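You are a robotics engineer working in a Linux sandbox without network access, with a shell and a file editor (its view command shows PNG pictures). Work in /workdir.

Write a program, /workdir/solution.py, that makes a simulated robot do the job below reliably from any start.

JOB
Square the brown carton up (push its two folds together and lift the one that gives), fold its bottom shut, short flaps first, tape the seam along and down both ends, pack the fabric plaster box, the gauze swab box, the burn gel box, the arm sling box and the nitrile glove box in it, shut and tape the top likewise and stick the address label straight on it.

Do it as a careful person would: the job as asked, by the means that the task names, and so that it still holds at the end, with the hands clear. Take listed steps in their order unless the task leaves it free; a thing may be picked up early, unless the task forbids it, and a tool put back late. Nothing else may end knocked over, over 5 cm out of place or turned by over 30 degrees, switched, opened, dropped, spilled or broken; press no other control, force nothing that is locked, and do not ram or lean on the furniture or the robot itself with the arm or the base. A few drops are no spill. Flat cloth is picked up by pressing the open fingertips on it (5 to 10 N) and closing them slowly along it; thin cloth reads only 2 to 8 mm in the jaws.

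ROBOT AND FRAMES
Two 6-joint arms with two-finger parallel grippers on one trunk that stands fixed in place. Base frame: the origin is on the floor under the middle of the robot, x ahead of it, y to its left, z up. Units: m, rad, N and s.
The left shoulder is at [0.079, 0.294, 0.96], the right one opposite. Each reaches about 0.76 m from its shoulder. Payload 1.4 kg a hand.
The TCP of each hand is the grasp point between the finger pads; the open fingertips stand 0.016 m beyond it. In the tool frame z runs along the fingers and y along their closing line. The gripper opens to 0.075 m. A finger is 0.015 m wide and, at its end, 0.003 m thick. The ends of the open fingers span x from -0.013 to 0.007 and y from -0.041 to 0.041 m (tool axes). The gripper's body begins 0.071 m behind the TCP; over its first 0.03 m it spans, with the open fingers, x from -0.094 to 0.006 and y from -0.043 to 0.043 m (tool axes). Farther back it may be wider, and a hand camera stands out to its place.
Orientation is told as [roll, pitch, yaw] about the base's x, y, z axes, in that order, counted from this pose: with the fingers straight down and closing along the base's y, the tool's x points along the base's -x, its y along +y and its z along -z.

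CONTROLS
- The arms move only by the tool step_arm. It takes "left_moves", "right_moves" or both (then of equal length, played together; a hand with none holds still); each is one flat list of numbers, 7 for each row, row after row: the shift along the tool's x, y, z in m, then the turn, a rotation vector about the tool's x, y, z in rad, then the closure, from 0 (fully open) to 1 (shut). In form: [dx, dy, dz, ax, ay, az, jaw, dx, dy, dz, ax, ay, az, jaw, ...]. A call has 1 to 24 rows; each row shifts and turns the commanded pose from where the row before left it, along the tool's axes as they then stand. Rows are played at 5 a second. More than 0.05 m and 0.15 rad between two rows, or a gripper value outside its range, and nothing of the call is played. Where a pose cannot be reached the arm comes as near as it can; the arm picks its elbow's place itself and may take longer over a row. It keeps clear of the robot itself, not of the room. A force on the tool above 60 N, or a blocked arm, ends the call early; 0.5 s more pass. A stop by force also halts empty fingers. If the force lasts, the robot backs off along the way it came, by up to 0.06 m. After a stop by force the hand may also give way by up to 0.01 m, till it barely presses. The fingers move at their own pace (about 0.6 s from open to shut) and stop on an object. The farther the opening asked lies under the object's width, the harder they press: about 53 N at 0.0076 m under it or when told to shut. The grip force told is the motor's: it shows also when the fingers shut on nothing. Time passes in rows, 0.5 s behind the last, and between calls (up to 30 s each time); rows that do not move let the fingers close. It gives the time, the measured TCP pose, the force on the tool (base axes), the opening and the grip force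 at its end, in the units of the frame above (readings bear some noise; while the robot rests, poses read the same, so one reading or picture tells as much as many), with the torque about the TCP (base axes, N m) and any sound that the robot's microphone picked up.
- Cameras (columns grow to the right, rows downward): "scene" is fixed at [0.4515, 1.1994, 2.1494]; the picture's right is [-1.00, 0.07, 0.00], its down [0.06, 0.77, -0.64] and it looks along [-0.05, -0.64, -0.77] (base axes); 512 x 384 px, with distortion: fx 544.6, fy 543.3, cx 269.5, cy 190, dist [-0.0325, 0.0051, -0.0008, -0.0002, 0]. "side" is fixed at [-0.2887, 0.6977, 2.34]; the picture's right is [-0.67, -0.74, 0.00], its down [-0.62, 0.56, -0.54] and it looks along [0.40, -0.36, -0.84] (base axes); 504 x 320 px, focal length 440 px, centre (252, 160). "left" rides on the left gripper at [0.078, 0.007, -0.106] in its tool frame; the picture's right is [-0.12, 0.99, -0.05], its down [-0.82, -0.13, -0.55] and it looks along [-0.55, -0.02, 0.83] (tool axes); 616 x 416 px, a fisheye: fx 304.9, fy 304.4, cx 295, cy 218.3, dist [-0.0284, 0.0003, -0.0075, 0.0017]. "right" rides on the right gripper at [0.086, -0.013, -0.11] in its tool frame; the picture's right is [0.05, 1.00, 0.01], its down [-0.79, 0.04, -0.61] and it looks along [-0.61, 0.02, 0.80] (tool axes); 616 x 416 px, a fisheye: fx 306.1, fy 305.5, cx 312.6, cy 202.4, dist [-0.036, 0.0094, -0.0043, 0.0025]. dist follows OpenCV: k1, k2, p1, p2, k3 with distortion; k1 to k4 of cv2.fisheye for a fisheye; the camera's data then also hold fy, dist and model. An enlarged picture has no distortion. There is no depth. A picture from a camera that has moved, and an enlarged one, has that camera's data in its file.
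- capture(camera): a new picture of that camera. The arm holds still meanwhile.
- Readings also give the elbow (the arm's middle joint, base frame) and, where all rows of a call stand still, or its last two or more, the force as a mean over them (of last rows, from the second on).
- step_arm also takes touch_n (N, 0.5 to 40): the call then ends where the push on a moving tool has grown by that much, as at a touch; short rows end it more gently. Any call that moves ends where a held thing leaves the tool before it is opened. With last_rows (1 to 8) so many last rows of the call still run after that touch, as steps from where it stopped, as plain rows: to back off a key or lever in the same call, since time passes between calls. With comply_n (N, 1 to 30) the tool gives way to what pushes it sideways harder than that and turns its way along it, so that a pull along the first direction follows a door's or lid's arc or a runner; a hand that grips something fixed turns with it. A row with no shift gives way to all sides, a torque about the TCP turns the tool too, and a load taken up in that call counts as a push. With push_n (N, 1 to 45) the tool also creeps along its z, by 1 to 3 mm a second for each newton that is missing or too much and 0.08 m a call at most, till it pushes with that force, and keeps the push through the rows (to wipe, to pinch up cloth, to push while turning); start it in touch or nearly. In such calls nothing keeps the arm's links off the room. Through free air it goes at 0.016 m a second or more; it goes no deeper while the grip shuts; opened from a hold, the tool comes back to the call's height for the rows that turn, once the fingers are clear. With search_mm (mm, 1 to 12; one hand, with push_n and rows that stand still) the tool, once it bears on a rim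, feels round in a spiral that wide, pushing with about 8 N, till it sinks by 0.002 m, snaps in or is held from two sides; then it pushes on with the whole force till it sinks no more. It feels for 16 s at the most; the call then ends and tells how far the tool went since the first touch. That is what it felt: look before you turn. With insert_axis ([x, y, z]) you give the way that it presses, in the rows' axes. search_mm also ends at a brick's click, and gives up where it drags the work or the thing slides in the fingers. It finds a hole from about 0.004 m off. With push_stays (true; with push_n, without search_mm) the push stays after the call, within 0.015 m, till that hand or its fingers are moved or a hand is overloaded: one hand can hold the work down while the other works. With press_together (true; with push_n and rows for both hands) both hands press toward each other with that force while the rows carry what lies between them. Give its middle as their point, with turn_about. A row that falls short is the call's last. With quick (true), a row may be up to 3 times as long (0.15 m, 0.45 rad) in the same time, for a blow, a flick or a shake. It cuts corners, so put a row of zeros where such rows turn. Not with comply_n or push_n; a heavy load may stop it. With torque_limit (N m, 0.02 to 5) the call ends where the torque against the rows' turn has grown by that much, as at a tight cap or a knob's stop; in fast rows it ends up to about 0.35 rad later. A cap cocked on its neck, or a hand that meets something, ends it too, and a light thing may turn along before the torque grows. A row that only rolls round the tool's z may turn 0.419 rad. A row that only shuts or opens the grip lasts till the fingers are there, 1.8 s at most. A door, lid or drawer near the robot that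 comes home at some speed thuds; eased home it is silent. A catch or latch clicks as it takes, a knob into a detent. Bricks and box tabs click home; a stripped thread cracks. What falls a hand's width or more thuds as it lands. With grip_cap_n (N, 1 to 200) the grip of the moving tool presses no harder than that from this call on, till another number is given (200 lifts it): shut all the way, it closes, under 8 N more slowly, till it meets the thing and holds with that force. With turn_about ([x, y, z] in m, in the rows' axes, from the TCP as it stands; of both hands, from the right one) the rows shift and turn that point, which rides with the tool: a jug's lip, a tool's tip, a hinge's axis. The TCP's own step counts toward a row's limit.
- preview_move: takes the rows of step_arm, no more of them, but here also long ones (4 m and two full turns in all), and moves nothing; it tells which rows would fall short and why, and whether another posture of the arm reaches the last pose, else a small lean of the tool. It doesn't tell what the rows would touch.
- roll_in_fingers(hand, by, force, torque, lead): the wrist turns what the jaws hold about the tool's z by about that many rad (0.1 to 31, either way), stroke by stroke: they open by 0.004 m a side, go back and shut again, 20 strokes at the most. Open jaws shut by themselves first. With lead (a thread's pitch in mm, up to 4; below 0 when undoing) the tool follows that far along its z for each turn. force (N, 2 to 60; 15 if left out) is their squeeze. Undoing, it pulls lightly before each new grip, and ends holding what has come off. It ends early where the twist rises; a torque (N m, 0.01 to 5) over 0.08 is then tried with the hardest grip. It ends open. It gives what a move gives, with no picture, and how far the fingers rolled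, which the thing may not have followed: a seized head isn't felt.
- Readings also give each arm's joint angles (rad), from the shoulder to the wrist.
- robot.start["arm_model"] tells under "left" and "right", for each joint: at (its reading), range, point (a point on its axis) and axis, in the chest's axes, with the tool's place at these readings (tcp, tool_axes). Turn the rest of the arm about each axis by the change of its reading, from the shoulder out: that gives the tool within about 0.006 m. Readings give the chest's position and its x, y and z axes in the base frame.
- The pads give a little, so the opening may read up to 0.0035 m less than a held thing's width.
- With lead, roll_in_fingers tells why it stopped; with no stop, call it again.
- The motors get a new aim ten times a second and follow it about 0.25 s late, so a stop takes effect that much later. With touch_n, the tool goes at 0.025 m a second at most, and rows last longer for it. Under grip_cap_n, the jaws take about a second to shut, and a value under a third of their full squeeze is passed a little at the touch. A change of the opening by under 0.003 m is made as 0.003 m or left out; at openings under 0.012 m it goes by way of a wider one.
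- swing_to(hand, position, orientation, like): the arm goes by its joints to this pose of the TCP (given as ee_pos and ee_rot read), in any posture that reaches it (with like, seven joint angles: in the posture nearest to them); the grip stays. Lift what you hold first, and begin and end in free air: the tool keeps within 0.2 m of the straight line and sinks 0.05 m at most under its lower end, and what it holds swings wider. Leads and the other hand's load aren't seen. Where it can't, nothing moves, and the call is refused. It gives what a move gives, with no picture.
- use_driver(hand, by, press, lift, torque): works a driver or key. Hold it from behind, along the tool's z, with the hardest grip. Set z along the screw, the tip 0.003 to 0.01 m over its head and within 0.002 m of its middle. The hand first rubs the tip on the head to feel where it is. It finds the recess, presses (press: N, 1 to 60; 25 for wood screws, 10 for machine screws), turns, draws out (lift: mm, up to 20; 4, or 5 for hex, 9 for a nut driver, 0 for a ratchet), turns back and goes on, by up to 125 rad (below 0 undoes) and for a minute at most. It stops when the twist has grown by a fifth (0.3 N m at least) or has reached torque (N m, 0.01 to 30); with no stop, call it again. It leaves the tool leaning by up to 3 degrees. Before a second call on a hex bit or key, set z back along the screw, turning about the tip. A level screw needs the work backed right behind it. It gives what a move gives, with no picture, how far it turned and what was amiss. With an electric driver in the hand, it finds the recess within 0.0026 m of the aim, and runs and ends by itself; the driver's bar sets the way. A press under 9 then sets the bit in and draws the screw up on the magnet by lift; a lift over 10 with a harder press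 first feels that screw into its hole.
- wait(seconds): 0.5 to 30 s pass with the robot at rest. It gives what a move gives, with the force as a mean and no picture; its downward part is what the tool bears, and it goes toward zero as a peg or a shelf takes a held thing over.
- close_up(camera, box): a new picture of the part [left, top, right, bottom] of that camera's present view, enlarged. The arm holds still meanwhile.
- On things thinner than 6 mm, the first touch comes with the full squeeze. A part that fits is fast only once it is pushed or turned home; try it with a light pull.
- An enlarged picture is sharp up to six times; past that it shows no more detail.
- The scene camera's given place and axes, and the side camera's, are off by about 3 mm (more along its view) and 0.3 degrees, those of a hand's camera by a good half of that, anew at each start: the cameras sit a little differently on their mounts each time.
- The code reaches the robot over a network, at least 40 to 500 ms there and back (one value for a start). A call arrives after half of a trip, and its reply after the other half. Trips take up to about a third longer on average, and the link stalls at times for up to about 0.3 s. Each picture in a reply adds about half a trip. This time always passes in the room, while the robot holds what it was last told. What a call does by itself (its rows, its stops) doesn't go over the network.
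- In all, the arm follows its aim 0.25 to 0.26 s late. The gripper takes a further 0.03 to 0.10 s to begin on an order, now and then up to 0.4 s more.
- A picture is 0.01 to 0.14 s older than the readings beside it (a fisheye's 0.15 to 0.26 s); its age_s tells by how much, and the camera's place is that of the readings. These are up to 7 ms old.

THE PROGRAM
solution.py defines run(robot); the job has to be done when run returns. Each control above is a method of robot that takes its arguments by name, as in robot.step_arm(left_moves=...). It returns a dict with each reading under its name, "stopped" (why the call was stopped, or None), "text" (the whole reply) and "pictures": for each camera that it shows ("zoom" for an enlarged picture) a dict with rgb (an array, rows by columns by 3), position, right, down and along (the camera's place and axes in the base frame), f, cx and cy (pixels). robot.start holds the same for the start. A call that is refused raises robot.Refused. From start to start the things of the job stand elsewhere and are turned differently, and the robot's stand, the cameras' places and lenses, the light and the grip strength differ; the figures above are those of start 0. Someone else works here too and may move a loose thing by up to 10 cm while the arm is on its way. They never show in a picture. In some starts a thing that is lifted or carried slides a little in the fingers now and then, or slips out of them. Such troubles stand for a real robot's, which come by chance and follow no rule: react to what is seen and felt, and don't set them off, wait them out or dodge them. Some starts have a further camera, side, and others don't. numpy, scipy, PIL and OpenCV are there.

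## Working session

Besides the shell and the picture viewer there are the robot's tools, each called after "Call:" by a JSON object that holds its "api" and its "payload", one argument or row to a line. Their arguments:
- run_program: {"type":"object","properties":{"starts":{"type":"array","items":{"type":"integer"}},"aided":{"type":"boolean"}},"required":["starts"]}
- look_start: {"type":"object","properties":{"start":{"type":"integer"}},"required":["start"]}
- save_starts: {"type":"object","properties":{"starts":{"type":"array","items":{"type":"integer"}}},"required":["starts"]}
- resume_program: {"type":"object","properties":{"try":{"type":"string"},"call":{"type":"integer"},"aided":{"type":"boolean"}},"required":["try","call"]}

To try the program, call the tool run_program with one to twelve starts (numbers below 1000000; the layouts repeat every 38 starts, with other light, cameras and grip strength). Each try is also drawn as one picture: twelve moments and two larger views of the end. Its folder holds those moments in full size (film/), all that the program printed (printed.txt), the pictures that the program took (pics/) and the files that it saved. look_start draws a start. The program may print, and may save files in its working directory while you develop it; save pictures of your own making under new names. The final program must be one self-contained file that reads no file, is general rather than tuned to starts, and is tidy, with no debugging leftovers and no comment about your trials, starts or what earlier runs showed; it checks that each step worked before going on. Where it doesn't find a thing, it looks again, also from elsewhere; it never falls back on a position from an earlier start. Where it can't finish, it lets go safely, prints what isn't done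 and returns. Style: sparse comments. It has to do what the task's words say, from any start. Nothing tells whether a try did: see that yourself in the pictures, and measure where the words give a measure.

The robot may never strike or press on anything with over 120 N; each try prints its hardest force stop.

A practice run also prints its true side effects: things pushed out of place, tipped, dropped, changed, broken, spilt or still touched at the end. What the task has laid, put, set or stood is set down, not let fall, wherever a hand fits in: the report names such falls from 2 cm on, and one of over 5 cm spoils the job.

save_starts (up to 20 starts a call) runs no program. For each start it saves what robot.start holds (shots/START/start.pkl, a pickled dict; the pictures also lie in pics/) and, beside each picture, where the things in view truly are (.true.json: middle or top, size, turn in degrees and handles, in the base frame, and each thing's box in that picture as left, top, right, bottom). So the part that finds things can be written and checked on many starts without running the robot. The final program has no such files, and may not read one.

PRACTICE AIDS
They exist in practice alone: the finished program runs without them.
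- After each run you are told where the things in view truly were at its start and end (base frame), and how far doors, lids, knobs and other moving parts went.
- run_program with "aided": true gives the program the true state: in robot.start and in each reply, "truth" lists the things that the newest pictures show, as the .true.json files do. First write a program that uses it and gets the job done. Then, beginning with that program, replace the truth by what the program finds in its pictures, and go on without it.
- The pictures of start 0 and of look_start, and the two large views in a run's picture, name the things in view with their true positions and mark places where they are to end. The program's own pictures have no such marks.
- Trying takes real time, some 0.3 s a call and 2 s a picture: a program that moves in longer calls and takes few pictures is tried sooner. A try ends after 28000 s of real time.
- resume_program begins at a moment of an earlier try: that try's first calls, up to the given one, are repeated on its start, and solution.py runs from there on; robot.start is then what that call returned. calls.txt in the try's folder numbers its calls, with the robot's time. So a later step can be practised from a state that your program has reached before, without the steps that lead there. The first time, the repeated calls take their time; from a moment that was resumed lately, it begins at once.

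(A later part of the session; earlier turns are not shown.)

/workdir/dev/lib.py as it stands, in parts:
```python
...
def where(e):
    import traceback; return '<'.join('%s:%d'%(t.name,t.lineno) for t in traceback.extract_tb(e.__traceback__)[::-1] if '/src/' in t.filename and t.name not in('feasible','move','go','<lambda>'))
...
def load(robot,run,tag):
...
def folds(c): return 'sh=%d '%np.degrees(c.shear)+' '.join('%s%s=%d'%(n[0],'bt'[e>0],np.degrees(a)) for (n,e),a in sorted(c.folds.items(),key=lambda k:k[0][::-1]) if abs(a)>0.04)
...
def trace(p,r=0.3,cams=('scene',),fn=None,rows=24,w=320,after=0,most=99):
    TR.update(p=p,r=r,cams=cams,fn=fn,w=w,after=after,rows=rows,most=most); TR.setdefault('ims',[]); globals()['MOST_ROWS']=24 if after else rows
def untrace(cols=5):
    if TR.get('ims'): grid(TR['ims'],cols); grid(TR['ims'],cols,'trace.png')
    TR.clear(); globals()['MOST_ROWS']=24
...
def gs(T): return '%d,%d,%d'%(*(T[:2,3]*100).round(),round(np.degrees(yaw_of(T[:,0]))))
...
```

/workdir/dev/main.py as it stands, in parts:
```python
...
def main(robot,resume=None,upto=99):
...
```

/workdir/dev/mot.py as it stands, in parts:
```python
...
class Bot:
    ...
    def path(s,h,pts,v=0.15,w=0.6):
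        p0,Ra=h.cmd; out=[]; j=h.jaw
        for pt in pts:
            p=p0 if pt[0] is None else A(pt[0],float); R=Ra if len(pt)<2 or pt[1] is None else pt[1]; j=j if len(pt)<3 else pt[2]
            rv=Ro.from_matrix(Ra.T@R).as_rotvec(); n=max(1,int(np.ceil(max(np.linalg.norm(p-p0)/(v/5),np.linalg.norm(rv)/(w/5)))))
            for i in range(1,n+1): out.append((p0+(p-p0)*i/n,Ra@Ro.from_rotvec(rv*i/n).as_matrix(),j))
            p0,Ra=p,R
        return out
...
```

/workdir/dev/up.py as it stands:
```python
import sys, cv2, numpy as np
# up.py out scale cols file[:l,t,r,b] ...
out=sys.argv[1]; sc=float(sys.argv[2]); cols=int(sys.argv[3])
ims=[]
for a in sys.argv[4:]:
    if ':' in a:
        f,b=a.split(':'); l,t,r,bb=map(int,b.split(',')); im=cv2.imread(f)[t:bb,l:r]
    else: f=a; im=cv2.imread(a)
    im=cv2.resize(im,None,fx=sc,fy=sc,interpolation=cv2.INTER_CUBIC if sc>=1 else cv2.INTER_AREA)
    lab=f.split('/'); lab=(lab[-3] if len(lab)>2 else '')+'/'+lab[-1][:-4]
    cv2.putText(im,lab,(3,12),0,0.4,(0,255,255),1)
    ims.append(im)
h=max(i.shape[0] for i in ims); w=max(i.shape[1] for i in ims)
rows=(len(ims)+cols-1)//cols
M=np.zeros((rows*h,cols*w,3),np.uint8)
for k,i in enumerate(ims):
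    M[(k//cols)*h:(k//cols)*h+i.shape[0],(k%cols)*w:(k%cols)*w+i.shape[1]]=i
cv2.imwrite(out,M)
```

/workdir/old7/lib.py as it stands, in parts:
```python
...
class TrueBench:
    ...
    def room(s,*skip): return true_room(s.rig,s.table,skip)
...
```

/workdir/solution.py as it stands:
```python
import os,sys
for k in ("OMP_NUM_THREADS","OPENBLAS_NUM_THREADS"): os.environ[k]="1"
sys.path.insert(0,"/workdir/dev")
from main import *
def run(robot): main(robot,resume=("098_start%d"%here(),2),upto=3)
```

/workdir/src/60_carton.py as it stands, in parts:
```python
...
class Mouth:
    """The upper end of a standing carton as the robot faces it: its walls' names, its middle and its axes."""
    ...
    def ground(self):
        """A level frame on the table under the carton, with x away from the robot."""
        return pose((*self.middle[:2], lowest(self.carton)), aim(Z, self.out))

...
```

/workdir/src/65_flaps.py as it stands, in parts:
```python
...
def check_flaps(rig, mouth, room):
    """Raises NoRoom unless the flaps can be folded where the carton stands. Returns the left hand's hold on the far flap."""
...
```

```bash
cd /workdir
cat src/60_carton.py | grep -v '^\s*$'; grep -v "SEE [^c]" runs/098_start42/log.txt | cut -c1-190 | sed -n '/== 4/,$p'
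```

```text
# ---------------------------------------------------------------- turning the carton
CLASP = 6.0
LEVEL_AXES = np.array([turn(Z, bearing) @ turn(Y, np.pi / 2 + dip) @ turn(Z, roll) for bearing, dip, roll
                       in product(np.arange(-2.4, 2.41, 0.12), (0, 0.09, 0.18), np.arange(24) * np.pi / 12)])
class Mouth:
    """The upper end of a standing carton as the robot faces it: its walls' names, its middle and its axes."""
    def __init__(self, carton):
        self.end = TOP if carton.T[2, 2] > 0 else BOTTOM
        self.right, self.left = sorted(("left", "right"), key=lambda name: carton.wall(name)[0][:3, 1] @ (-0.5, 1, 0))
        self.along = unit(carton.T[:3, 0] * (1, 1, 0)) * (1 if self.left == "right" else -1)
        self.out = np.cross(self.along, Z)
        self.near, self.far = sorted(("front", "back"), key=lambda name: carton.wall(name)[0][:3, 1] @ self.out)
        self.middle = np.mean([carton.flap(name, self.end)[0][:3, 3] for name in (self.near, self.far)], axis=0) + CARD / 2 * Z
        self.carton = carton
    def place(self, along=0.0, out=0.0, up=0.0):
        return self.middle + along * self.along + out * self.out + up * Z
    def ground(self):
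        """A level frame on the table under the carton, with x away from the robot."""
        return pose((*self.middle[:2], lowest(self.carton)), aim(Z, self.out))
    def moved_to(self, ground):
        return replace(self.carton, T=ground @ inv(self.ground()) @ self.carton.T)
    def fold(self, name):
        return self.carton.folds.get((name, self.end), 0.0)
    def folded(self, short, *long):
        """The carton with its short flaps and, if given, its near and its far flap at these angles."""
        return self.carton.folded(self.end, left=short, right=short, **dict(zip((self.near, self.far), long)))
    def flaps(self, *names):
        return [(name, self.end) for name in names or WALLS]
    def doubt(self, place, folds):
        return doubt(place, 0.02, *(folds, 0.02)[::-self.end])
def standing(carton, ground, end):
    """The carton stood on a level frame with that end up; what is now its upper wall faces the robot."""
    return resting(carton, ground @ pose(axes=aim(end * Z, end * Y * (-1 if carton.T[2, 1] < -0.5 else 1))), ground[2, 3])
def carton_balls(carton):
    """Balls along the carton's outermost edges."""
    return np.vstack([placed(T, string((-length / 2, 0, z), (length / 2, 0, z), 0.004, 6))
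                      for T, length in (carton.flap(*flap) for flap in FLAPS) for z in (0, FLAP)])
def choose_ground(bench, balls, room, liking, check, what):
    """Find a level frame that has room for the balls and passes a check. Returns what the check gives for it."""
    grounds = bench.places(rad(np.arange(-20, 71, 5)), 0.016)
    rim = np.c_[turn(Z, np.arange(12) * np.pi / 6) @ X * (HALF_WIDTH, HALF, 0), np.zeros(12)]
    margin = bench.margin(placed(grounds, rim)).min(axis=1).clip(None, 0.06)
    usable = (margin > 0.012) & (np.abs(grounds[:, 1, 3]) < 0.35) & (grounds[:, 0, 3] < 0.58)
    grounds = grounds[usable]
    clear = clearance(placed(grounds, balls), room[1:] + TRUNK, 0.06)
    cost = 6 * (1 - margin[usable] / 0.06) ** 2 + 8 * (1 - clear / 0.06) ** 2 + 100 * (clear < 0.009)
    grounds, cost = grounds[cost < 100], cost[cost < 100]
    cost += liking(grounds)
    for _ in range(min(np.sum(cost < 100), 60)):
        k = cost.argmin()
        try:
            return check(grounds[k])
        except NoRoom:
            cost += 3 * np.exp(-(effort(grounds, grounds[k]) / 0.04) ** 2)
            cost[k] = np.inf
    raise NoRoom("there is no room to " + what)
def effort(grounds, start):
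    """How far a carton's ends have to go between level frames."""
    return norm((grounds - start)[..., :3, 3]) + 0.15 * norm((grounds - start)[..., :3, 0])
def clasp_way(hand, stages, spot, room):
    """Aims that press shut fingertips on an end wall from stage to stage. They hold only while the hand is about level."""
    name, stations, pushes = max(("left", "right"), key=lambda wall: stages[0].wall(wall)[0][1, 1] * hand.side), [], []
    for stage in stages:
        wall = stage.panels()[name]
        pushes.append(-wall.T[:3, 1])
        axes = LEVEL_AXES[LEVEL_AXES[:, :, 2] @ pushes[-1] > 0.4]
        corners = np.where(axes.mT @ pushes[-1] > 0, (0.007, 0.003, 0.016), (-0.008, -0.003, 0.016))
        T = touching(at(wall.T, (stage.T[:3, :3] @ spot) @ wall.T[:3, :3] * (1, 0, 1) + CARD / 2 * Y), axes, corners)
        T = T[(hand.joints(T)[1] > 0.05) & (hand.joints(shifted(T, -0.015 * pushes[-1]))[1] > 0.03)]
        T = T[clearance(placed(T, tool_balls(0)), [wall]) > -0.0005]
        stations.append((T, room + TRUNK + stage.blocks(*WALLS)))
    way = feasible(*best_way(hand, stations, 0), "clasp the carton")
    return [Aim(T, 0, CLASP * push) for T, push in zip(way, pushes)]
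def clasp_ways(rig, stages, spot, room):
    swept = clearance(np.array([carton_balls(stage) for stage in stages[1:]]), room[1:] + TRUNK)
    feasible(None, 100 * (swept.min() < 0.008), "move the carton")
    return {hand: clasp_way(hand, stages, spot, room) for hand in rig.hands}, stages[-1]
def clasp(rig, bench, ways, end):
    """Move the carton between both hands; it can swing about the line between them."""
    start = bench.carton
    for hand, way in ways.items():
        reach(rig, hand, shifted(way[0].T, -0.015 * unit(way[0].push)), bench.room(), 0, way=Z - way[0].push)
    bench.confirm(start)
    rig.move({hand: [way[0].T, way[0]] for hand, way in ways.items()}, 0.04)
    rig.move({hand: way[1:] for hand, way in ways.items()}, 0.045, 0.3, rest=2)
    rig.move({hand: [way[-1].T, shifted(way[-1].T, -0.015 * unit(way[-1].push))] for hand, way in ways.items()}, 0.04)
    bench.note(end)
    for hand, way in ways.items():
        withdraw(rig, hand, bench.room(), way=Z - way[-1].push)
    stand_clear(rig, bench)
    bench.find(end, start, spread=doubt(0.01))
def near_side(carton):
    return -0.055 * Mouth(carton).out @ carton.T[:3, :3]
def swivel(rig, bench):
    """Push the standing carton's left end away till the right hand can get at its right end. Returns its mouth."""
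    for _ in range(3):
        mouth = Mouth(bench.carton)
        if not passes(clasp_way, rig.right, [mouth.carton.varied(vec(0, 0, 0, 0.1))], near_side(mouth.carton), []):
            shove(rig, bench, mouth.carton, mouth.place(0.085, -HALF_WIDTH - 0.014, -0.04), 0.075 * turn(Z, -0.15) @ mouth.out, 0, 0.9,
                  turned(mouth.carton.T, mouth.place(-0.1), Z, -0.33))
    return Mouth(bench.carton)
def tip_over(rig, bench, goal):
    """Lift the standing carton by its near side, so that it rolls on to its far wall, where it can be stood on the goal."""
    mouth, room = swivel(rig, bench), bench.room(Carton)
    carton, start, spot = mouth.carton, mouth.ground(), near_side(mouth.carton)
    rolled = [inv(start) @ resting(carton, turned(carton.T, at(carton.T, spot), mouth.along, angle), bench.table).T
              for angle in rad([0, 15, 32, 46, 70, 80, 90])]
    rolled = [shifted(T, vec(0.009 * k, 0, lift)) for k, (T, lift) in enumerate(zip(rolled, (0, 0, 0.005, 0.025, 0.04, 0.015, 0)))]
    def check(ground):
        stages = [replace(carton, T=between(start, ground, share) @ T) for share, T in zip((0, 0.05, 0.15, 0.4, 0.75, 1, 1), rolled)]
        rolling_way(rig, stages[-1], standing(stages[-1], goal, -mouth.end), room)
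        return clasp_ways(rig, stages, spot, room)
    balls = carton_balls(replace(carton, T=rolled[-1]))
    clasp(rig, bench, *choose_ground(bench, balls, room, lambda grounds: 30 * effort(grounds, goal), check, "turn the carton over"))
def rolling_way(rig, lying, upright, room):
    """A hand and poses that stand a lying carton up: pinch the upper flap, lift, and roll half a turn about the slanting fingers."""
    end, name = Mouth(upright).end, max(WALLS, key=lambda wall: lying.wall(wall)[0][2, 1])
    best = (None, np.inf)
    for hand, slant, flip in product(rig.hands[::-1], np.arange(-0.6, 0.61, 0.15), (0, np.pi)):
        hold = pose((0, 0, FLAP - 0.028), turn(Y, slant) @ DOWN @ turn(Z, flip))
        held = placed(inv(lying.flap(name, end, -0.2)[0] @ hold), carton_balls(lying.folded(end, **{name: -0.2})))
        bends = np.arange(0.25, 1.0, 0.1)
        first, last = (carton.flap(name, end, -bends)[0] @ hold for carton in (lying, upright))
        open_ones = pose(at(lying.flap(name, end)[0], hold[:3, 3]), first[:, :3, :3])
        taking = unease(hand, first, room + TRUNK, 0.014) + unease(hand, open_ones, room + TRUNK, 0.06) + 4 * bends ** 2
        leaving = (unease(hand, last, room + TRUNK, 0.05) + 4 * bends ** 2)[:5]
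        before, ends = open_ones[taking.argmin()], (first[taking.argmin()], last[leaving.argmin()])
        total = 3 * slant ** 2 + taking.min() + leaving.min()
        if total > min(best[1], 100):
            continue
        axes = hand.tool(np.linspace(*hand.joints(np.array(ends))[0], 13))[:, :3, :3]
        places = np.linspace(ends[0][:3, 3], ends[1][:3, 3], 13)
        for back, clear in product((0, 0.04, 0.08), (0.04, 0.08, 0.11)):
            way = pose(places - back * unit(ends[0][:3, 2] * (1, 1, 0)), axes)
            way[:, 2, 3] += np.maximum(lowest(lying) + clear - placed(way, held)[..., 2].min(axis=1), 0)
            free = clearance(placed(way, held), room + TRUNK, 0.04).min()
            cost = total + unease(hand, way, room + TRUNK, 0).max() + 10 * (back + clear) + 10 * (1 - free / 0.04) ** 2
            best = min(best, ((hand, [before, ends[0], *way, ends[1]]), cost + 100 * (free < 0.01)), key=lambda plan: plan[1])
    return feasible(*best, "stand the carton up")
def stand_up(rig, bench, ground, end):
    lying = bench.carton
    upright = standing(lying, ground, end)
    hand, (before, *way) = rolling_way(rig, lying, upright, bench.room(Carton))
    hover(rig, hand, before, bench.room(), 0.06)
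    bench.confirm(lying)
    reach(rig, hand, before, bench.room(), 0.06)
    rig.go(hand, Aim(between(before, way[0], 0.5), 0.03), Aim(way[0], 0.014), speed=0.03)
    pinch_card(rig, hand, 30)
    rig.go(hand, *way[1:], speed=0.1, spin=0.5)
    bench.note(upright)
    rig.go(hand, Aim(way[-1], None, -1.5 * Z), speed=0.04)
    rig.go(hand, way[-1])
    rig.grip(hand, 0.05)
    withdraw(rig, hand, bench.room())
    stand_clear(rig, bench)
    bench.find(upright, lying, spread=Mouth(upright).doubt(0.014, 0.1))
def pinch_card(rig, hand, force=200):
    if not 0.3 * CARD < rig.grip(hand, 0, force) < 2.5 * CARD:
        raise Failed("a flap was not gripped")
def slide(rig, bench, liking, avoided=()):
    """Slide the standing carton to a place that is liked, between both hands."""
    mouth, room = swivel(rig, bench), bench.room(Carton)
    start, spot = mouth.ground(), 0.028 * Z
    def check(ground):
        return clasp_ways(rig, [mouth.moved_to(T) for T in between(start, ground, np.linspace(0, 1, 5))], spot, room)
    balls = carton_balls(mouth.moved_to(pose()))
    clasp(rig, bench, *choose_ground(bench, balls, [*room, *avoided], liking, check, "move the carton"))
def stand(rig, bench, ground, end):
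    """Get the carton to stand near a level frame, with that end up."""
    for _ in range(6):
        axis = bench.carton.T[:3, 2] * end
        if abs(axis[2]) < 0.7:
            stand_up(rig, bench, ground, end if axis[0] < 0 else -end)
        elif axis[2] < 0:
            tip_over(rig, bench, ground)
        elif passes(check_flaps, rig, Mouth(bench.carton), bench.room(Carton)):
            return
        else:
            slide(rig, bench, lambda grounds: 200 * effort(grounds, ground))
    raise Failed("the carton does not stand as it should")
== 4 stand the carton up call 189 t=279 real 494 cpu 91
194 SEE carton confirm:174<stand_up:184 scsi 47/48 d 0,0,0/0 sh=87  ERR -6,0,1/1 sh87 
208 SEE carton stand_up:195<stand:220 sisc 45/55 d -3,-6,0/-1 sh=85 bb=-3 ft=2 ERR -5,1,0/0 sh84 
== 5 fold the bottom's short flaps call 208 t=320 real 540 cpu 95
219 SEE carton confirm:174<fold_short_flaps:43 sisc 47/54 d 0,0,0/0 sh=85 bb=-3 ft=2 ERR -5,1,0/0 sh84 
238 MISS carton fold_short_flaps:51 sisc 19/47 d 20,6,0/0 sh=86 fb=-4 lb=75 rb=72 ERR 15,30,0/-54 sh60 rb=1
244 MISS carton seek:164<find:170 scsi 32/39 d 0,-1,0/0 sh=84 bb=7 lb=50 rb=35 ERR -6,0,1/-2 sh60 bb=-4 rb=1
254 MISS carton seek:164<find:170 scsi 31/44 d 1,-1,0/0 sh=84 bb=7 lb=73 rb=84 ft=2 ERR -5,0,0/-1 sh60 lb=1 bb=-4 rb=1
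264 MISS carton seek:164<find:170 sisc 32/36 d 1,1,0/1 sh=83 bb=10 lb=75 rb=80 ERR -4,-2,1/0 sh60 lb=1 bb=-4 rb=1
273 MISS carton seek:164<find:170 sisc 34/36 d 1,1,0/1 sh=82 bb=6 fb=4 lb=70 rb=74 ft=3 ERR -5,1,0/1 sh60 lb=1 bb=-4 rb=1
273 TROUBLE the carton is not to be found seek:167<find:170<fold_short_flaps:51<persist:28
283 MISS carton review:198 sisc 21/49 d 9,17,0/3 sh=92 fb=-5 bt=-3 lt=2 rt=6 ERR 4,41,0/-51 sh60 bb=-4
297 MISS carton seek:164<find:170 sisc 35/40 d 0,0,-1/0 sh=74 bb=3 lb=80 rb=73 ft=4 lt=4 ERR -4,2,-1/0 sh60 lb=1 bb=-4 rb=1
307 MISS carton seek:164<find:170 sisc 32/20 d 0,0,-1/0 sh=83 bb=6 lb=3 ft=4 lt=4 ERR -4,1,-1/0 sh60 bb=-4
316 SEE carton seek:164<find:170 sisc 45/42 d 2,-4,1/1 sh=59 lb=2 lt=2 ERR -3,-5,0/1 sh60 
318 GAUGE review:200 fb=-2(0) rb=1(1) bb=0(-4) lb=2(1)
324 MISS arm sli review:206 scsi 18/21 d -5,-6,0/-1 ERR [-18  56  -1]/0 tilt0
330 TROUBLE there is no room to move the carton choose_ground:75<slide:212<stand:226<persist:28
340 SEE carton review:198 sisc 45/53 d 0,0,0/0 sh=59 fb=-2 lb=3 lt=2 ERR -3,-4,1/0 sh60 
342 GAUGE review:200 fb=-2(0?) rb=1(1) bb=-1(-4) lb=3(1?)
346 TROUBLE there is no room to move the carton choose_ground:75<slide:212<stand:226<persist:28
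FAILED there is no room to move the carton choose_ground:75<slide:212<stand:226<persist:28 clasp_way:95 x60 [36,-1,40 36,-1,35 36,0,40]
```

```bash
cd /workdir && cat src/65_flaps.py | grep -v '^\s*$'; dev/who 098_start42 209 240; grep layout runs/098_start42/log.txt; python3 dev/up.py view/a.png 1 1 runs/098_start42/fit/219.jpg runs/098_start42/fit/316.jpg
```

```text
# ---------------------------------------------------------------- flaps
SHANK = vec(-0.008, 0, -0.004)
FAR_FOLDS, NEAR_FOLDS = rad(vec(0, 15, 30, 45, 55, 63, 70)), rad(np.arange(0, 91, 10))
def dipped(direction, dip):
    return direction * np.cos(dip) - Z * np.sin(dip)
def on_flap(flap, axes, out):
    """Poses of shut fingers that bear on a flap's outer face or, reaching over it, on its edge."""
    T = touching(at(flap, (0, 0, out)), axes)
    balls = placed(inv(flap) @ T, tool_balls(0)[np.r_[:24, len(FINGER):len(FINGER) + 24]])
    beyond = np.maximum(balls[..., 2] - FLAP, 0)
    sunk = np.where(beyond < balls[..., 3], np.sqrt(np.abs(balls[..., 3] ** 2 - beyond ** 2)) - balls[..., 1], 0).max(axis=1)
    return shifted(T, (sunk[:, None] + CARD / 2) * flap[:3, 1])[sunk < 0.035]
def short_flap_way(hand, mouth, room):
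    """Aims that fold a short flap far past flat, since it springs back."""
    name, folds = mouth.left if hand.side > 0 else mouth.right, rad(np.arange(-15, 136, 15))
    folds[0] += min(mouth.fold(name), 0)
    fence = Block(pose(mouth.place(-0.1 * hand.side, 0, 0.25), aim(Z, mouth.along)), (0.2, 0.6, 0.42))
    flaps = mouth.carton.flap(name, mouth.end, folds)[0]
    stations = []
    for flap, fold in zip(flaps, folds):
        axes, out = facing(-flap[:3, 1], 1.1 + max(1.2 - fold, 0)), np.interp(fold, (1.3, 2.1), (0.064, 0.044))
        axes = axes[hand.joints(touching(at(flap, out * Z), axes))[1] > 0]
        stations.append((on_flap(flap, axes, out), [*room, *TRUNK, fence, *mouth.folded(fold).blocks(*mouth.flaps(), slack=0.006)]))
    way = feasible(*best_way(hand, stations, 0, room=0.012), "fold the short flaps")
    return [Aim(T, 0, -3.5 * (fold > 0) * flap[:3, 1]) for T, flap, fold in zip(way, flaps, folds)]
def fold_short_flaps(rig, bench):
    """Both at once, so that the carton stays put."""
    mouth, room = Mouth(bench.carton), bench.room(Carton)
    ways = {hand: short_flap_way(hand, mouth, room) for hand in rig.hands}
    for hand, way in ways.items():
        reach(rig, hand, way[0].T, bench.room(), 0)
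    bench.confirm(mouth.carton)
    rig.lead({hand: way[1:] for hand, way in ways.items()}, 3)
    rig.call("wait", seconds=10)
    rig.move({hand: [goal.T for goal in way[:3:-1]] for hand, way in ways.items()}, 0.06)
    bench.note(mouth.folded(1.3))
    for hand in rig.hands:
        withdraw(rig, hand, bench.room())
    stand_clear(rig, bench)
    bench.find(mouth.folded(1.35), mouth.folded(0.7), spread=mouth.doubt(0.01, 0.14))
    if min(bench.gauge(mouth.flaps("left", "right"))) < 0.65:
        raise Failed("a short flap does not stay folded")
def edge_way(hand, mouth, folds, obstacles, askew=0.36):
    """Aims that bear the near flap down with the fingers lying across its edge."""
    stations = []
    for fold in folds:
        carton = mouth.folded(FLAT, fold, 0.8)
        edge = at(carton.flap(mouth.near, mouth.end)[0], FLAP * Z)
        T = touching(edge + 0.05 * Z, facing(dipped(mouth.out, max(fold - 0.7, 0)), askew), SHANK)
        for _ in range(8):
            T = shifted(T, -clearance(placed(T, tool_balls(0)), [carton.panels()[mouth.near, mouth.end]])[:, None] * Z)
        stations.append((T, obstacles + TRUNK + carton.blocks(*mouth.flaps(mouth.near), slack=0.01)))
    way = feasible(*best_way(hand, stations, 0, room=0.01), "fold the near flap")
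    leans = np.maximum(0.38 - folds / 3, 0)
    forces = np.minimum(0.35, folds - folds[0]) / (FLAP * np.sin(folds + leans))
    return [Aim(T, 0, force * dipped(mouth.out, FLAT - lean), SHANK) for T, lean, force in zip(way, leans, forces)]
def over_short_flaps(mouth, up):
    """The right hand's pose with its tips over one short flap, its heel over the other and its wrist away from the far flap."""
    axes = turn(mouth.along, rad(-10)) @ turn(Z, rad(-9)) @ aim(dipped(mouth.along, rad(51)), Z)
    return touching(mouth.place(0.06, -0.005, up), axes, (-0.006, 0, 0.016))
def far_flap_way(rig, mouth, room):
    """Poses of the left hand as it folds the far flap in a pinch, beside the right hand."""
    left, right = rig.hands
    folds = np.maximum(FAR_FOLDS, mouth.fold(mouth.far))
    swept = [mouth.folded(FLAT, 0, fold).panels()[mouth.far, mouth.end] for fold in FAR_FOLDS[:3]]
    holding = np.array([over_short_flaps(mouth, up) for up in (-0.007, 0.05)])
    feasible(None, unease(right, holding, room + TRUNK + swept, 0).max(), "hold the short flaps")
    flaps = mouth.carton.flap(mouth.far, mouth.end, folds)[0]
    holds = inv(flaps[0]) @ pinches(at(flaps[0], 0.058 * Z) + 0.095 * mouth.along, flaps[0, :3, 1], 0.06)
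    costs = np.array([unease(left, flap @ holds, [*room, *TRUNK, right.obstacle(over_short_flaps(mouth, 0.07 * (fold > 0.8)), 0),
                                                  *mouth.folded(1.8, 0, fold).blocks(*mouth.flaps(mouth.far))], CARD)
                      for flap, fold in zip(flaps, folds)])
    k = np.argmin(costs[:5].sum(axis=0) + np.minimum(costs[5:], 8).sum(axis=0))
    return feasible(flaps @ holds[k], costs[:5, k].max(), "take hold of the far flap")[costs[:, k] < 100]
def check_flaps(rig, mouth, room):
    """Raises NoRoom unless the flaps can be folded where the carton stands. Returns the left hand's hold on the far flap."""
    mouth = Mouth(mouth.folded(0, 0, 0))
    hold = far_flap_way(rig, mouth, room)[3]
    edge_way(rig.right, mouth, NEAR_FOLDS[::3], room + [rig.left.obstacle(hold, CARD)])
    for hand in rig.hands:
        short_flap_way(hand, mouth, room)
    return hold
def fold_near_flap(rig, bench, way):
    """The left hand bears the far flap down on the short flaps, so that they let the near flap pass."""
    left, right = rig.hands
    mouth = Mouth(bench.carton)
    plan = right, mouth, NEAR_FOLDS, bench.room(Carton) + [left.obstacle()]
    aims = edge_way(*plan) if passes(edge_way, *plan) else edge_way(*plan, 0.6)
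    aims += aims[-1:]
    reach(rig, right, shifted(aims[0].T, 0.012 * Z), bench.room(), 0, way=Z)
    rig.go(left, *[Aim(T, 0, -5 * Z) for T in way], speed=0.05, spin=0.3)
    holds = [way[-1]] * 4 + [between(way[-1], way[0], 0.5)] + [way[0]] * len(aims)
    rig.lead({right: aims, left: [Aim(T, 0, -4 * Z - goal.push * (0.6, 0.6, 0)) for T, goal in zip(holds, aims)]}, 3)
    rig.go(left, way[0])
    rig.call("wait", seconds=4)
    rig.go(right, *[goal.T for goal in aims[:3:-1]], shifted(aims[4].T, 0.03 * Z), speed=0.05)
    folded = bench.note(mouth.folded(FLAT, 0.85, 0.8))
    make_way(rig, right, bench.room() + mouth.carton.blocks())
    bench.note(bench.glance(folded, spread=mouth.doubt(0.006, 0.1)) or folded)
    return bench.gauge(mouth.flaps(mouth.near))[0] > 0.45
def fold_long_flaps(rig, bench, ground):
    """The right hand keeps the short flaps down till the far flap has passed over them. Then the carton is drawn to a level frame."""
    left, right = rig.hands
    mouth = Mouth(bench.carton)
    way = far_flap_way(rig, mouth, bench.room(Carton))
    hover(rig, left, way[0], bench.room(), 0.05)
    bench.confirm(mouth.carton)
    reach(rig, left, way[0], bench.room(), 0.05)
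    pinch_card(rig, left)
    if max(mouth.fold(mouth.near), mouth.fold(mouth.far)) < 0.5:
        reach(rig, right, over_short_flaps(mouth, 0.035), bench.room(), 0, way=Z)
        rig.go(right, Aim(over_short_flaps(mouth, -0.007), 0, -1.5 * Z), speed=0.04)
    rig.go(left, *[Aim(T, 0, -3 * Z) for T in way[1:4]], speed=0.05, spin=0.3)
    begun = bench.note(mouth.folded(FLAT, mouth.fold(mouth.near), 0.8))
    withdraw(rig, right, bench.room(), way=Z)
    bench.note(bench.glance(begun, spread=mouth.doubt(0.005, 0.08)) or begun)
    if mouth.fold(mouth.near) < 0.45 and not any(fold_near_flap(rig, bench, way[3:]) for _ in range(2)):
        raise Failed("the near flap does not stay folded")
    mouth = Mouth(bench.carton)
    drag = between(mouth.ground(), ground, np.linspace(0.2, 1, 5)) @ inv(mouth.ground()) @ left.T
    rig.go(left, *drag[left.joints(drag)[1] > 0.02], speed=0.06, spin=0.3)
    rig.settle(left, 0.003)
    rig.grip(left, 0.025)
    mouth = Mouth(mouth.moved_to(ground))
    bench.note(mouth.folded(1.45, 0.85, 0.58 * FAR_FOLDS[len(way) - 1]))
    withdraw(rig, left, bench.room())
    stand_clear(rig, bench)
    bench.find(bench.carton, spread=mouth.doubt(0.009, 0.14))
    if min(bench.gauge(mouth.flaps(mouth.near, mouth.far))) < 0.35:
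        raise Failed("a long flap does not stay folded")
210 travel:149 l[258 97 1000] g0.0 F[0.2 -0. -0.3] e[0 0 3]
211 reach:181 l[267 92 992] g0.0 F[-0.3 0.1 0.1] e[1 1 3]
212 reach:182 l[268 95 996] g0.0 F[0.6 -0.5 -1.7] e[-1 -2 -1]
213 reach:182 l[266 94 995] g0.0 F[0.8 -0.4 -1.8] e[1 -1 0]
214 travel:139 r[144 -434 1021] g0.0 F[-0.3 0.2 0.8] e[0 -1 -1]
215 travel:149 r[445 -143 995] g0.0 F[0.3 0.5 -0.6] e[0 0 3]
216 reach:181 r[443 -132 985] g0.0 F[0.1 0.6 -0.5] e[0 -1 5]
217 reach:182 r[442 -132 990] g0.0 F[0.1 0.5 -0.4] e[0 -1 1]
220 fold_short_flaps:44 l[276 78 999] g0.0 F[0.3 -0.1 -0.1] e[2 0 0] r[434 -119 995] g0.0 F[-0.4 -0.2 0.1] e[-1 0 -2]
221 fold_short_flaps:44 l[291 56 999] g0.0 F[-0.9 1.9 -0. ] e[-3 7 -1] r[418 -101 992] g0.0 F[1. -1. -0.5] e[5 -4 0]
222 fold_short_flaps:44 l[297 48 993] g0.0 F[-0.8 1.5 1.2] e[0 1 -1] r[415 -90 991] g0.0 F[2.2 -0.8 1.9] e[-2 -1 -5]
223 fold_short_flaps:44 l[303 41 980] g0.0 F[-1. 1.6 1.6] e[3 -3 3] r[408 -85 971] g0.0 F[1.5 -1.8 2. ] e[-2 4 6]
224 fold_short_flaps:44 l[307 34 966] g0.0 F[-1. 1.3 2. ] e[5 -5 4] r[401 -77 954] g0.0 F[1.4 -1.2 0.5] e[-2 5 10]
225 fold_short_flaps:44 l[311 28 949] g0.0 F[-0.9 0.9 1.4] e[5 -6 5] r[399 -69 943] g0.0 F[1.2 -0.7 -0.1] e[-2 3 6]
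226 fold_short_flaps:44 l[316 21 945] g0.0 F[-1.1 0.3 3.5] e[-2 5 -8] r[397 -68 935] g0.0 F[0.5 -0.6 0.9] e[1 1 1]
227 fold_short_flaps:44 l[317 21 946] g0.0 F[-1.9 -0. 8.3] e[-8 12 -22] r[400 -66 936] g0.0 F[-0.8 -0. 2.3] e[4 -4 -9]
228 fold_short_flaps:44 l[315 25 946] g0.0 F[-1.9 -0.2 11.5] e[-13 17 -31] r[405 -67 937] g0.0 F[-1.4 0.5 6.5] e[6 -6 -17]
229 fold_short_flaps:44 l[306 22 936] g0.0 F[-2.5 -1.1 13.6] e[-2 25 -29] r[406 -66 937] g0.0 F[-2.4 0.5 10.4] e[4 -6 -22]
230 wait fold_short_flaps:45 
231 fold_short_flaps:46 l[304 40 985] g0.0 F[-0.2 0.8 1.1] e[2 -3 -2] r[408 -82 975] g0.0 F[0.5 0.1 -0.6] e[-2 2 2]
232 withdraw:187 l[298 39 993] g0.0 F[-0.6 0.6 1.3] e[1 -1 -1]
233 withdraw:187 r[408 -90 980] g0.0 F[0.5 0.1 -0.5] e[-3 1 4]
234 travel:149 r[143 -434 1020] g0.0 F[-0.3 -0.1 0.4] e[0 0 0]
236 travel:149 l[103 527 1021] g0.0 F[0. -0.1 0.5] e[1 2 -1]
layout 36,-1,40 38,-13,55 40,-14,15 41,-16,40 34,-50,-120
```

View /workdir/view/a.png

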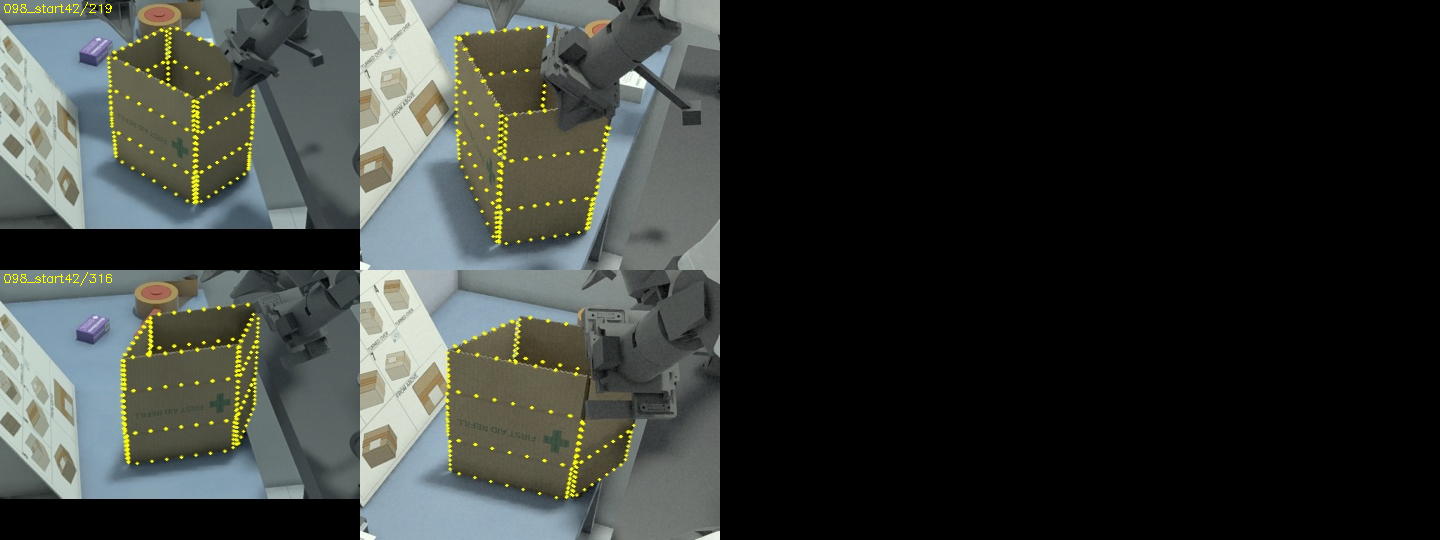

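```bash
cd /workdir && cat > dev/solt <<'EOF'
#!/bin/sh
# usage: solt 'main args' 'trace args'
printf 'import os,sys\nfor k in ("OMP_NUM_THREADS","OPENBLAS_NUM_THREADS"): os.environ[k]="1"\nsys.path.insert(0,"/workdir/dev")\nfrom main import *\nimport main as M\ndef run(robot):\n    M.persist=lambda b,w,s:s(); trace(%s); main(robot,%s)\n    if lib.TR: untrace()\n' "$2" "$1" > /workdir/solution.py
cd /tmp && python3 /workdir/solution.py && echo import ok
EOF
chmod +x dev/solt; sed -n 141,146p dev/lib.py; dev/solt 'resume=("098_start42",5),upto=6' '(.357,-.016,.93),.17,("scene",),after=220,most=10,w=300'
```

```text
TR={}
def trace(p,r=0.3,cams=('scene',),fn=None,rows=24,w=320,after=0,most=99):
    TR.update(p=p,r=r,cams=cams,fn=fn,w=w,after=after,rows=rows,most=most); TR.setdefault('ims',[]); globals()['MOST_ROWS']=24 if after else rows
def untrace(cols=5):
    if TR.get('ims'): grid(TR['ims'],cols); grid(TR['ims'],cols,'trace.png')
    TR.clear(); globals()['MOST_ROWS']=24
import ok
```

Call:
{"api": "resume_program", "payload": {
  "try": "098_start42",
  "call": 208,
  "aided": true
}}

```text
start 42: the program ran to its end; ended at 357 s after 32 calls; force stops 0; side effects: rc carton back is still touched; rc carton right bottom is still touched; picture: runs/102_start42/film.png
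truly, at the start (base frame, m): brown carton middle [0.399, 0.068, 0.748], turned -91.0 degrees; fabric plaster box middle [0.258, 0.229, 0.759], turned 97.0 degrees; brown carton inside top [0.354, 0.069, 0.825], turned -91.0 degrees; gauze swab box middle [0.282, -0.409, 0.765], turned 115.0 degrees; burn gel box middle [0.331, 0.382, 0.761], turned -41.0 degrees; arm sling box middle [0.424, 0.222, 0.761], turned -150.0 degrees; nitrile glove box middle [0.502, -0.455, 0.762], turned 55.0 degrees; address label middle [0.531, 0.31, 0.821], turned -91.0 degrees; brown carton left bottom flap middle [0.315, 0.105, 0.754], turned to 0.0 degrees (shut 90.0, open 0.0); brown carton front bottom flap middle [0.31, 0.07, 0.748], turned to 0.0 degrees (shut 90.0, open 0.0); brown carton left wall middle [0.4, 0.103, 0.754], turned to 2.0 degrees (shut 90.0, open 0.0); red tape gun middle [0.412, -0.28, 0.775], turned 10.0 degrees; brown carton left top flap middle [0.484, 0.101, 0.754], turned to 0.0 degrees (shut 90.0, open 0.0); brown carton front top flap middle [0.487, 0.066, 0.748], turned to 0.0 degrees (shut 90.0, open 0.0); brown carton back bottom flap middle [0.306, -0.079, 0.757], turned to 0.0 degrees (shut 90.0, open 0.0); brown carton back wall middle [0.395, -0.082, 0.757], turned to 178.0 degrees (shut 90.0, open 0.0)
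truly, at the end (base frame, m): brown carton middle [0.423, 0.016, 0.873], turned 180.0 degrees; fabric plaster box middle [0.275, 0.3, 0.759], turned 90.0 degrees; brown carton inside top [0.423, -0.061, 0.917], turned 180.0 degrees; gauze swab box middle [0.249, -0.398, 0.765], turned 90.0 degrees; burn gel box middle [0.331, 0.382, 0.761], turned -41.0 degrees; arm sling box middle [0.433, 0.338, 0.761], turned 119.0 degrees; nitrile glove box middle [0.502, -0.455, 0.762], turned 55.0 degrees; address label middle [0.531, 0.31, 0.821], turned -91.0 degrees; brown carton left bottom flap middle [0.469, -0.024, 0.957], turned to 1.5 degrees (shut 90.0, open 0.0); brown carton right bottom flap middle [0.247, -0.021, 0.957], turned to 0.2 degrees (shut 90.0, open 0.0); brown carton front bottom flap middle [0.423, 0.016, 0.961], turned to 0.0 degrees (shut 90.0, open 0.0); brown carton back bottom flap middle [0.293, -0.066, 0.961], turned to -4.8 degrees (shut 90.0, open 0.0); brown carton left wall middle [0.469, -0.025, 0.873], turned to 30.0 degrees (shut 90.0, open 0.0); brown carton right wall middle [0.247, -0.021, 0.873], turned to 30.0 degrees (shut 90.0, open 0.0); brown carton back wall middle [0.293, -0.062, 0.873], turned to 150.0 degrees (shut 90.0, open 0.0); brown carton right top flap middle [0.247, -0.021, 0.788], turned to -0.0 degrees (shut 90.0, open 0.0)
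truly, parts that move: brown carton left bottom flap turns from 90 (shut) to 0 (open) degrees: 0 at the start, 0 to 4.7 on the way, 1.5 at the end; brown carton front bottom flap turns from 90 (shut) to 0 (open) degrees: 0 at the start, -1.5 to 0 on the way, 0 at the end; brown carton left wall turns from 90 (shut) to 0 (open) degrees: 2 at the start, 2 to 135 on the way, 30 at the end; brown carton left top flap turns from 90 (shut) to 0 (open) degrees: 0 at the start, 0 to 0 on the way, -0 at the end; brown carton front top flap turns from 90 (shut) to 0 (open) degrees: 0 at the start, 0 to 1.3 on the way, 1.3 at the end; brown carton back bottom flap turns from 90 (shut) to 0 (open) degrees: 0 at the start, -15.9 to 0 on the way, -4.8 at the end; brown carton back wall turns from 90 (shut) to 0 (open) degrees: 178 at the start, 45 to 178 on the way, 150 at the end; brown carton right bottom flap turns from 90 (shut) to 0 (open) degrees: -0 at the start, -3.2 to 8 on the way, 0.2 at the end
FAILED fold the bottom's short flaps 240 trace done play:198<lead:230<fold_short_flaps:44
```

View /workdir/view/a.png

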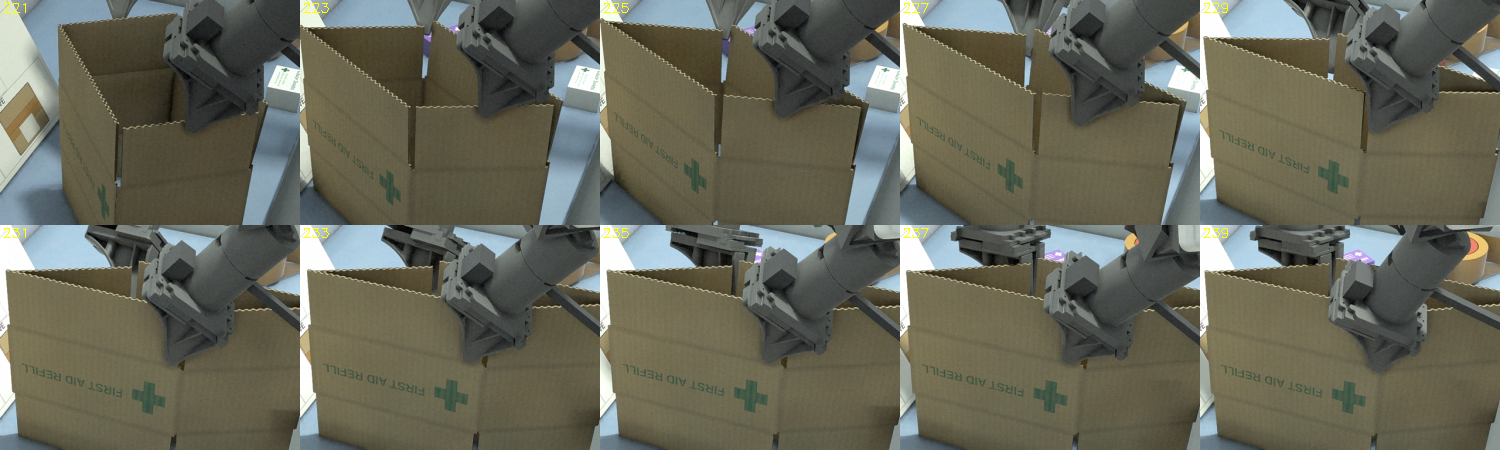

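```bash
cd /workdir && grep layout runs/098_start47/log.txt; grep -v "SEE [^c]" runs/098_start47/log.txt | cut -c1-190 | sed -n '/== 4/,$p' | head -30
```

```text
layout 35,-6,35 35,-17,50 36,-17,10 38,-17,25 49,-47,60
== 4 stand the carton up call 223 t=371 real 578 cpu 104
228 SEE carton confirm:174<stand_up:184 scsi 48/85 d 0,0,0/0 sh=87 fb=3 rt=2 ERR -2,1,2/1 sh87 
233 TEXT stand_up:186<stand:220 stopped in row 7 (right hand): the held thing left the tool; the commanded pose is now the measured one
233 stopped stopped in row 7 (right hand): the held thing left the tool; the commanded pose is now the measured one stand_up:186<stand:220
247 SEE carton stand_up:195<stand:220 scsi 39/85 d 11,-6,0/0 sh=85 bb=-13 lb=4 rt=2 ERR -4,-3,1/0 sh80 
258 SEE carton confirm:174<clasp:110 scle 41/67 d 1,3,0/0 sh=84 bb=-13 lb=4 rt=2 ERR -3,0,1/0 sh80 
267 SEE carton clasp:118<slide:212 scsi 38/90 d 6,-9,-1/0 sh=83 bb=-14 lb=5 rt=2 ERR -4,-1,0/0 sh77 
278 SEE carton confirm:174<clasp:110 scle 41/73 d 1,2,0/0 sh=81 bb=-14 lb=4 ERR -3,1,0/0 sh77 
287 SEE carton clasp:118<slide:212 scsi 39/85 d 1,-8,-2/1 sh=82 bb=-14 lb=5 ERR -4,-3,-1/0 sh76 lb=0
298 SEE carton confirm:174<clasp:110 scle 40/76 d 1,3,1/-1 sh=81 bb=-14 lb=4 ERR -3,0,0/0 sh76 
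307 SEE carton clasp:118<slide:212 scsi 48/84 d 5,-3,1/0 sh=76 bb=-17 lb=2 ERR -2,2,2/0 sh76 
319 SEE carton confirm:174<clasp:110 scle 47/74 d 0,0,1/0 sh=76 bb=-17 ERR -2,2,3/0 sh76 
328 SEE carton clasp:118<slide:212 scsi 47/86 d 0,-1,1/0 sh=74 bb=-18 ft=2 ERR -1,3,2/0 sh74 
337 SEE carton confirm:174<clasp:110 scle 49/74 d 0,0,1/0 sh=75 bb=-18 ERR -2,2,2/0 sh74 
347 SEE carton clasp:118<slide:212 scsi 49/90 d -1,0,1/1 sh=74 bb=-18 ft=2 ERR -1,3,2/0 sh74 
347 TROUBLE the carton does not stand as it should stand:227<persist:28
354 SEE carton review:198 scsi 51/90 d 0,1,0/0 sh=74 bb=-19 ft=2 ERR -1,4,2/0 sh74 
356 GAUGE review:200 fb=1(0?) rb=0(0?) bb=-19(-18) lb=0(0)
367 SEE carton confirm:174<clasp:110 scle 47/71 d 0,-1,0/0 sh=75 bb=-19 ft=2 ERR -2,3,2/0 sh74 
377 SEE carton clasp:118<slide:212 scsi 49/87 d -2,1,1/2 sh=74 bb=-19 ft=2 ERR -1,3,2/0 sh74 
386 SEE carton confirm:174<clasp:110 scle 49/72 d 0,0,1/0 sh=74 bb=-19 ft=2 ERR -1,3,2/0 sh74 
396 SEE carton clasp:118<slide:212 scsi 49/88 d -4,3,0/2 sh=74 bb=-19 ft=2 ERR -2,2,1/0 sh73 
403 SEE carton confirm:174<clasp:110 scle 48/74 d 0,0,0/0 sh=74 bb=-19 ft=2 ERR -2,3,2/0 sh73 
413 SEE carton clasp:118<slide:212 scsi 48/88 d -2,0,1/2 sh=72 bb=-19 ft=2 ERR -2,3,1/0 sh72 
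422 SEE carton confirm:174<clasp:110 scle 48/76 d 0,1,1/-1 sh=72 bb=-19 ft=2 ERR -2,3,2/-1 sh72 
431 SEE carton clasp:118<slide:212 scsi 50/86 d -5,5,1/1 sh=72 bb=-19 ft=2 ERR -1,3,2/0 sh72 
438 SEE carton confirm:174<clasp:110 scle 49/77 d 0,1,1/-1 sh=73 bb=-19 ft=2 ERR -1,4,3/-1 sh72 
447 SEE carton clasp:118<slide:212 scsi 48/89 d 0,3,0/1 sh=72 bb=-19 ft=2 ERR -1,2,1/0 sh72 
455 SEE carton confirm:174<clasp:110 scle 49/75 d 0,1,1/-1 sh=73 bb=-18 ft=2 ERR -1,4,3/0 sh72 
464 SEE carton clasp:118<slide:212 scsi 49/88 d -2,3,0/1 sh=72 bb=-19 ft=2 ERR -2,3,1/0 sh72 
```

```bash
cd /workdir && dev/who 098_start47 229 245; grep -h "stand_up:19[0-9]<" runs/09[68]*/log.txt runs/08[37]*/log.txt | grep SEE | sed 's/.*<stand:[0-9]* //' | cut -c1-150; cat > dev/t2.py <<'EOF'
from lib import *
b,w,lay=load(None,'098_start47','4')
for n in (247,307,347):
    v,g,sp,h,f=pickle.load(open('/workdir/runs/098_start47/fit/%d.pkl'%n,'rb'))
    m=Mouth(f); print(n,gs(m.ground()),folds(f))
    try: check_flaps(b,m,w.room(Carton)); print('ok')
    except NoRoom as e: print(e,where(e))
EOF
dev/py t2.py
```

```text
229 travel:149 r[201 -41 956] g60.2 F[1. 0.4 -1.3] e[0 1 3]
230 reach:181 r[249 -23 903] g60.2 F[1.8 0.9 -2.5] e[0 2 4]
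231 reach:182 r[248 -21 904] g60.2 F[0.2 0.3 -0.3] e[1 0 3]
232 reach:182 r[248 -22 907] g60.2 F[0.1 0.2 -0.1] e[0 0 1]
234 stand_up:186 r[271 -18 952] g14.6 F[0.6 -0.4 1.2] e[-6 -2 -10]
234 stand_up:186 r[271 -18 952] g14.6 F[0.6 -0.4 1.2] e[-6 -2 -10]
235 pinch_card:199 r[272 -16 954] g3.1 F[0.6 -0.6 2.1] e[-8 -4 -12]
238 stand_up:188 r[277 -106 992] g2.8 F[-2.1 -2.2 7.9] e[-6 -2 -19]
239 stand_up:190 r[278 -106 992] g2.8 F[-1.6 -2. 8.4] e[-7 -2 -18]
240 stand_up:191 r[277 -106 992] g2.8 F[-1.6 -1.9 7.1] e[-7 -2 -18]
241 stand_up:192 r[275 -107 982] g50.1 F[-0.2 -0.3 2. ] e[-4 0 -8]
242 withdraw:187 r[266 -94 1033] g50.1 F[0.4 0. -0.8] e[-1 1 2]
243 swing_to travel:147 
245 travel:149 r[202 -497 1020] g50.1 F[0.1 -0.2 -0.1] e[0 0 0]
sisc 45/55 d -3,-6,0/-1 sh=85 bb=-3 ft=2 ERR -5,1,0/0 sh84 
scle 45/82 d -2,3,0/-1 sh=88 
scle 44/62 d 2,4,0/1 sh=86 bb=90 fb=90 lb=90 rb=90
scsi 39/85 d 11,-6,0/0 sh=85 bb=-13 lb=4 rt=2 ERR -4,-3,1/0 sh80 
scsi 44/74 d -9,-6,-1/-1 sh=88 
scsi 33/69 d -13,0,-2/1 sh=86 bb=77 fb=89 lb=90 rb=90
scle 49/87 d 10,12,0/-3 sh=88 
scle 53/76 d -5,9,0/-2 sh=87 bb=89 fb=90 lb=90 rb=90
247 36,-6,35 sh=85 bb=-13 lb=4 rt=2
there is no room to fold the short flaps short_flap_way:33<check_flaps:100
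307 35,-6,35 sh=76 bb=-17 lb=2
there is no room to fold the short flaps short_flap_way:33<check_flaps:100
347 35,-6,36 sh=74 bb=-18 ft=2
there is no room to fold the short flaps short_flap_way:33<check_flaps:100
```

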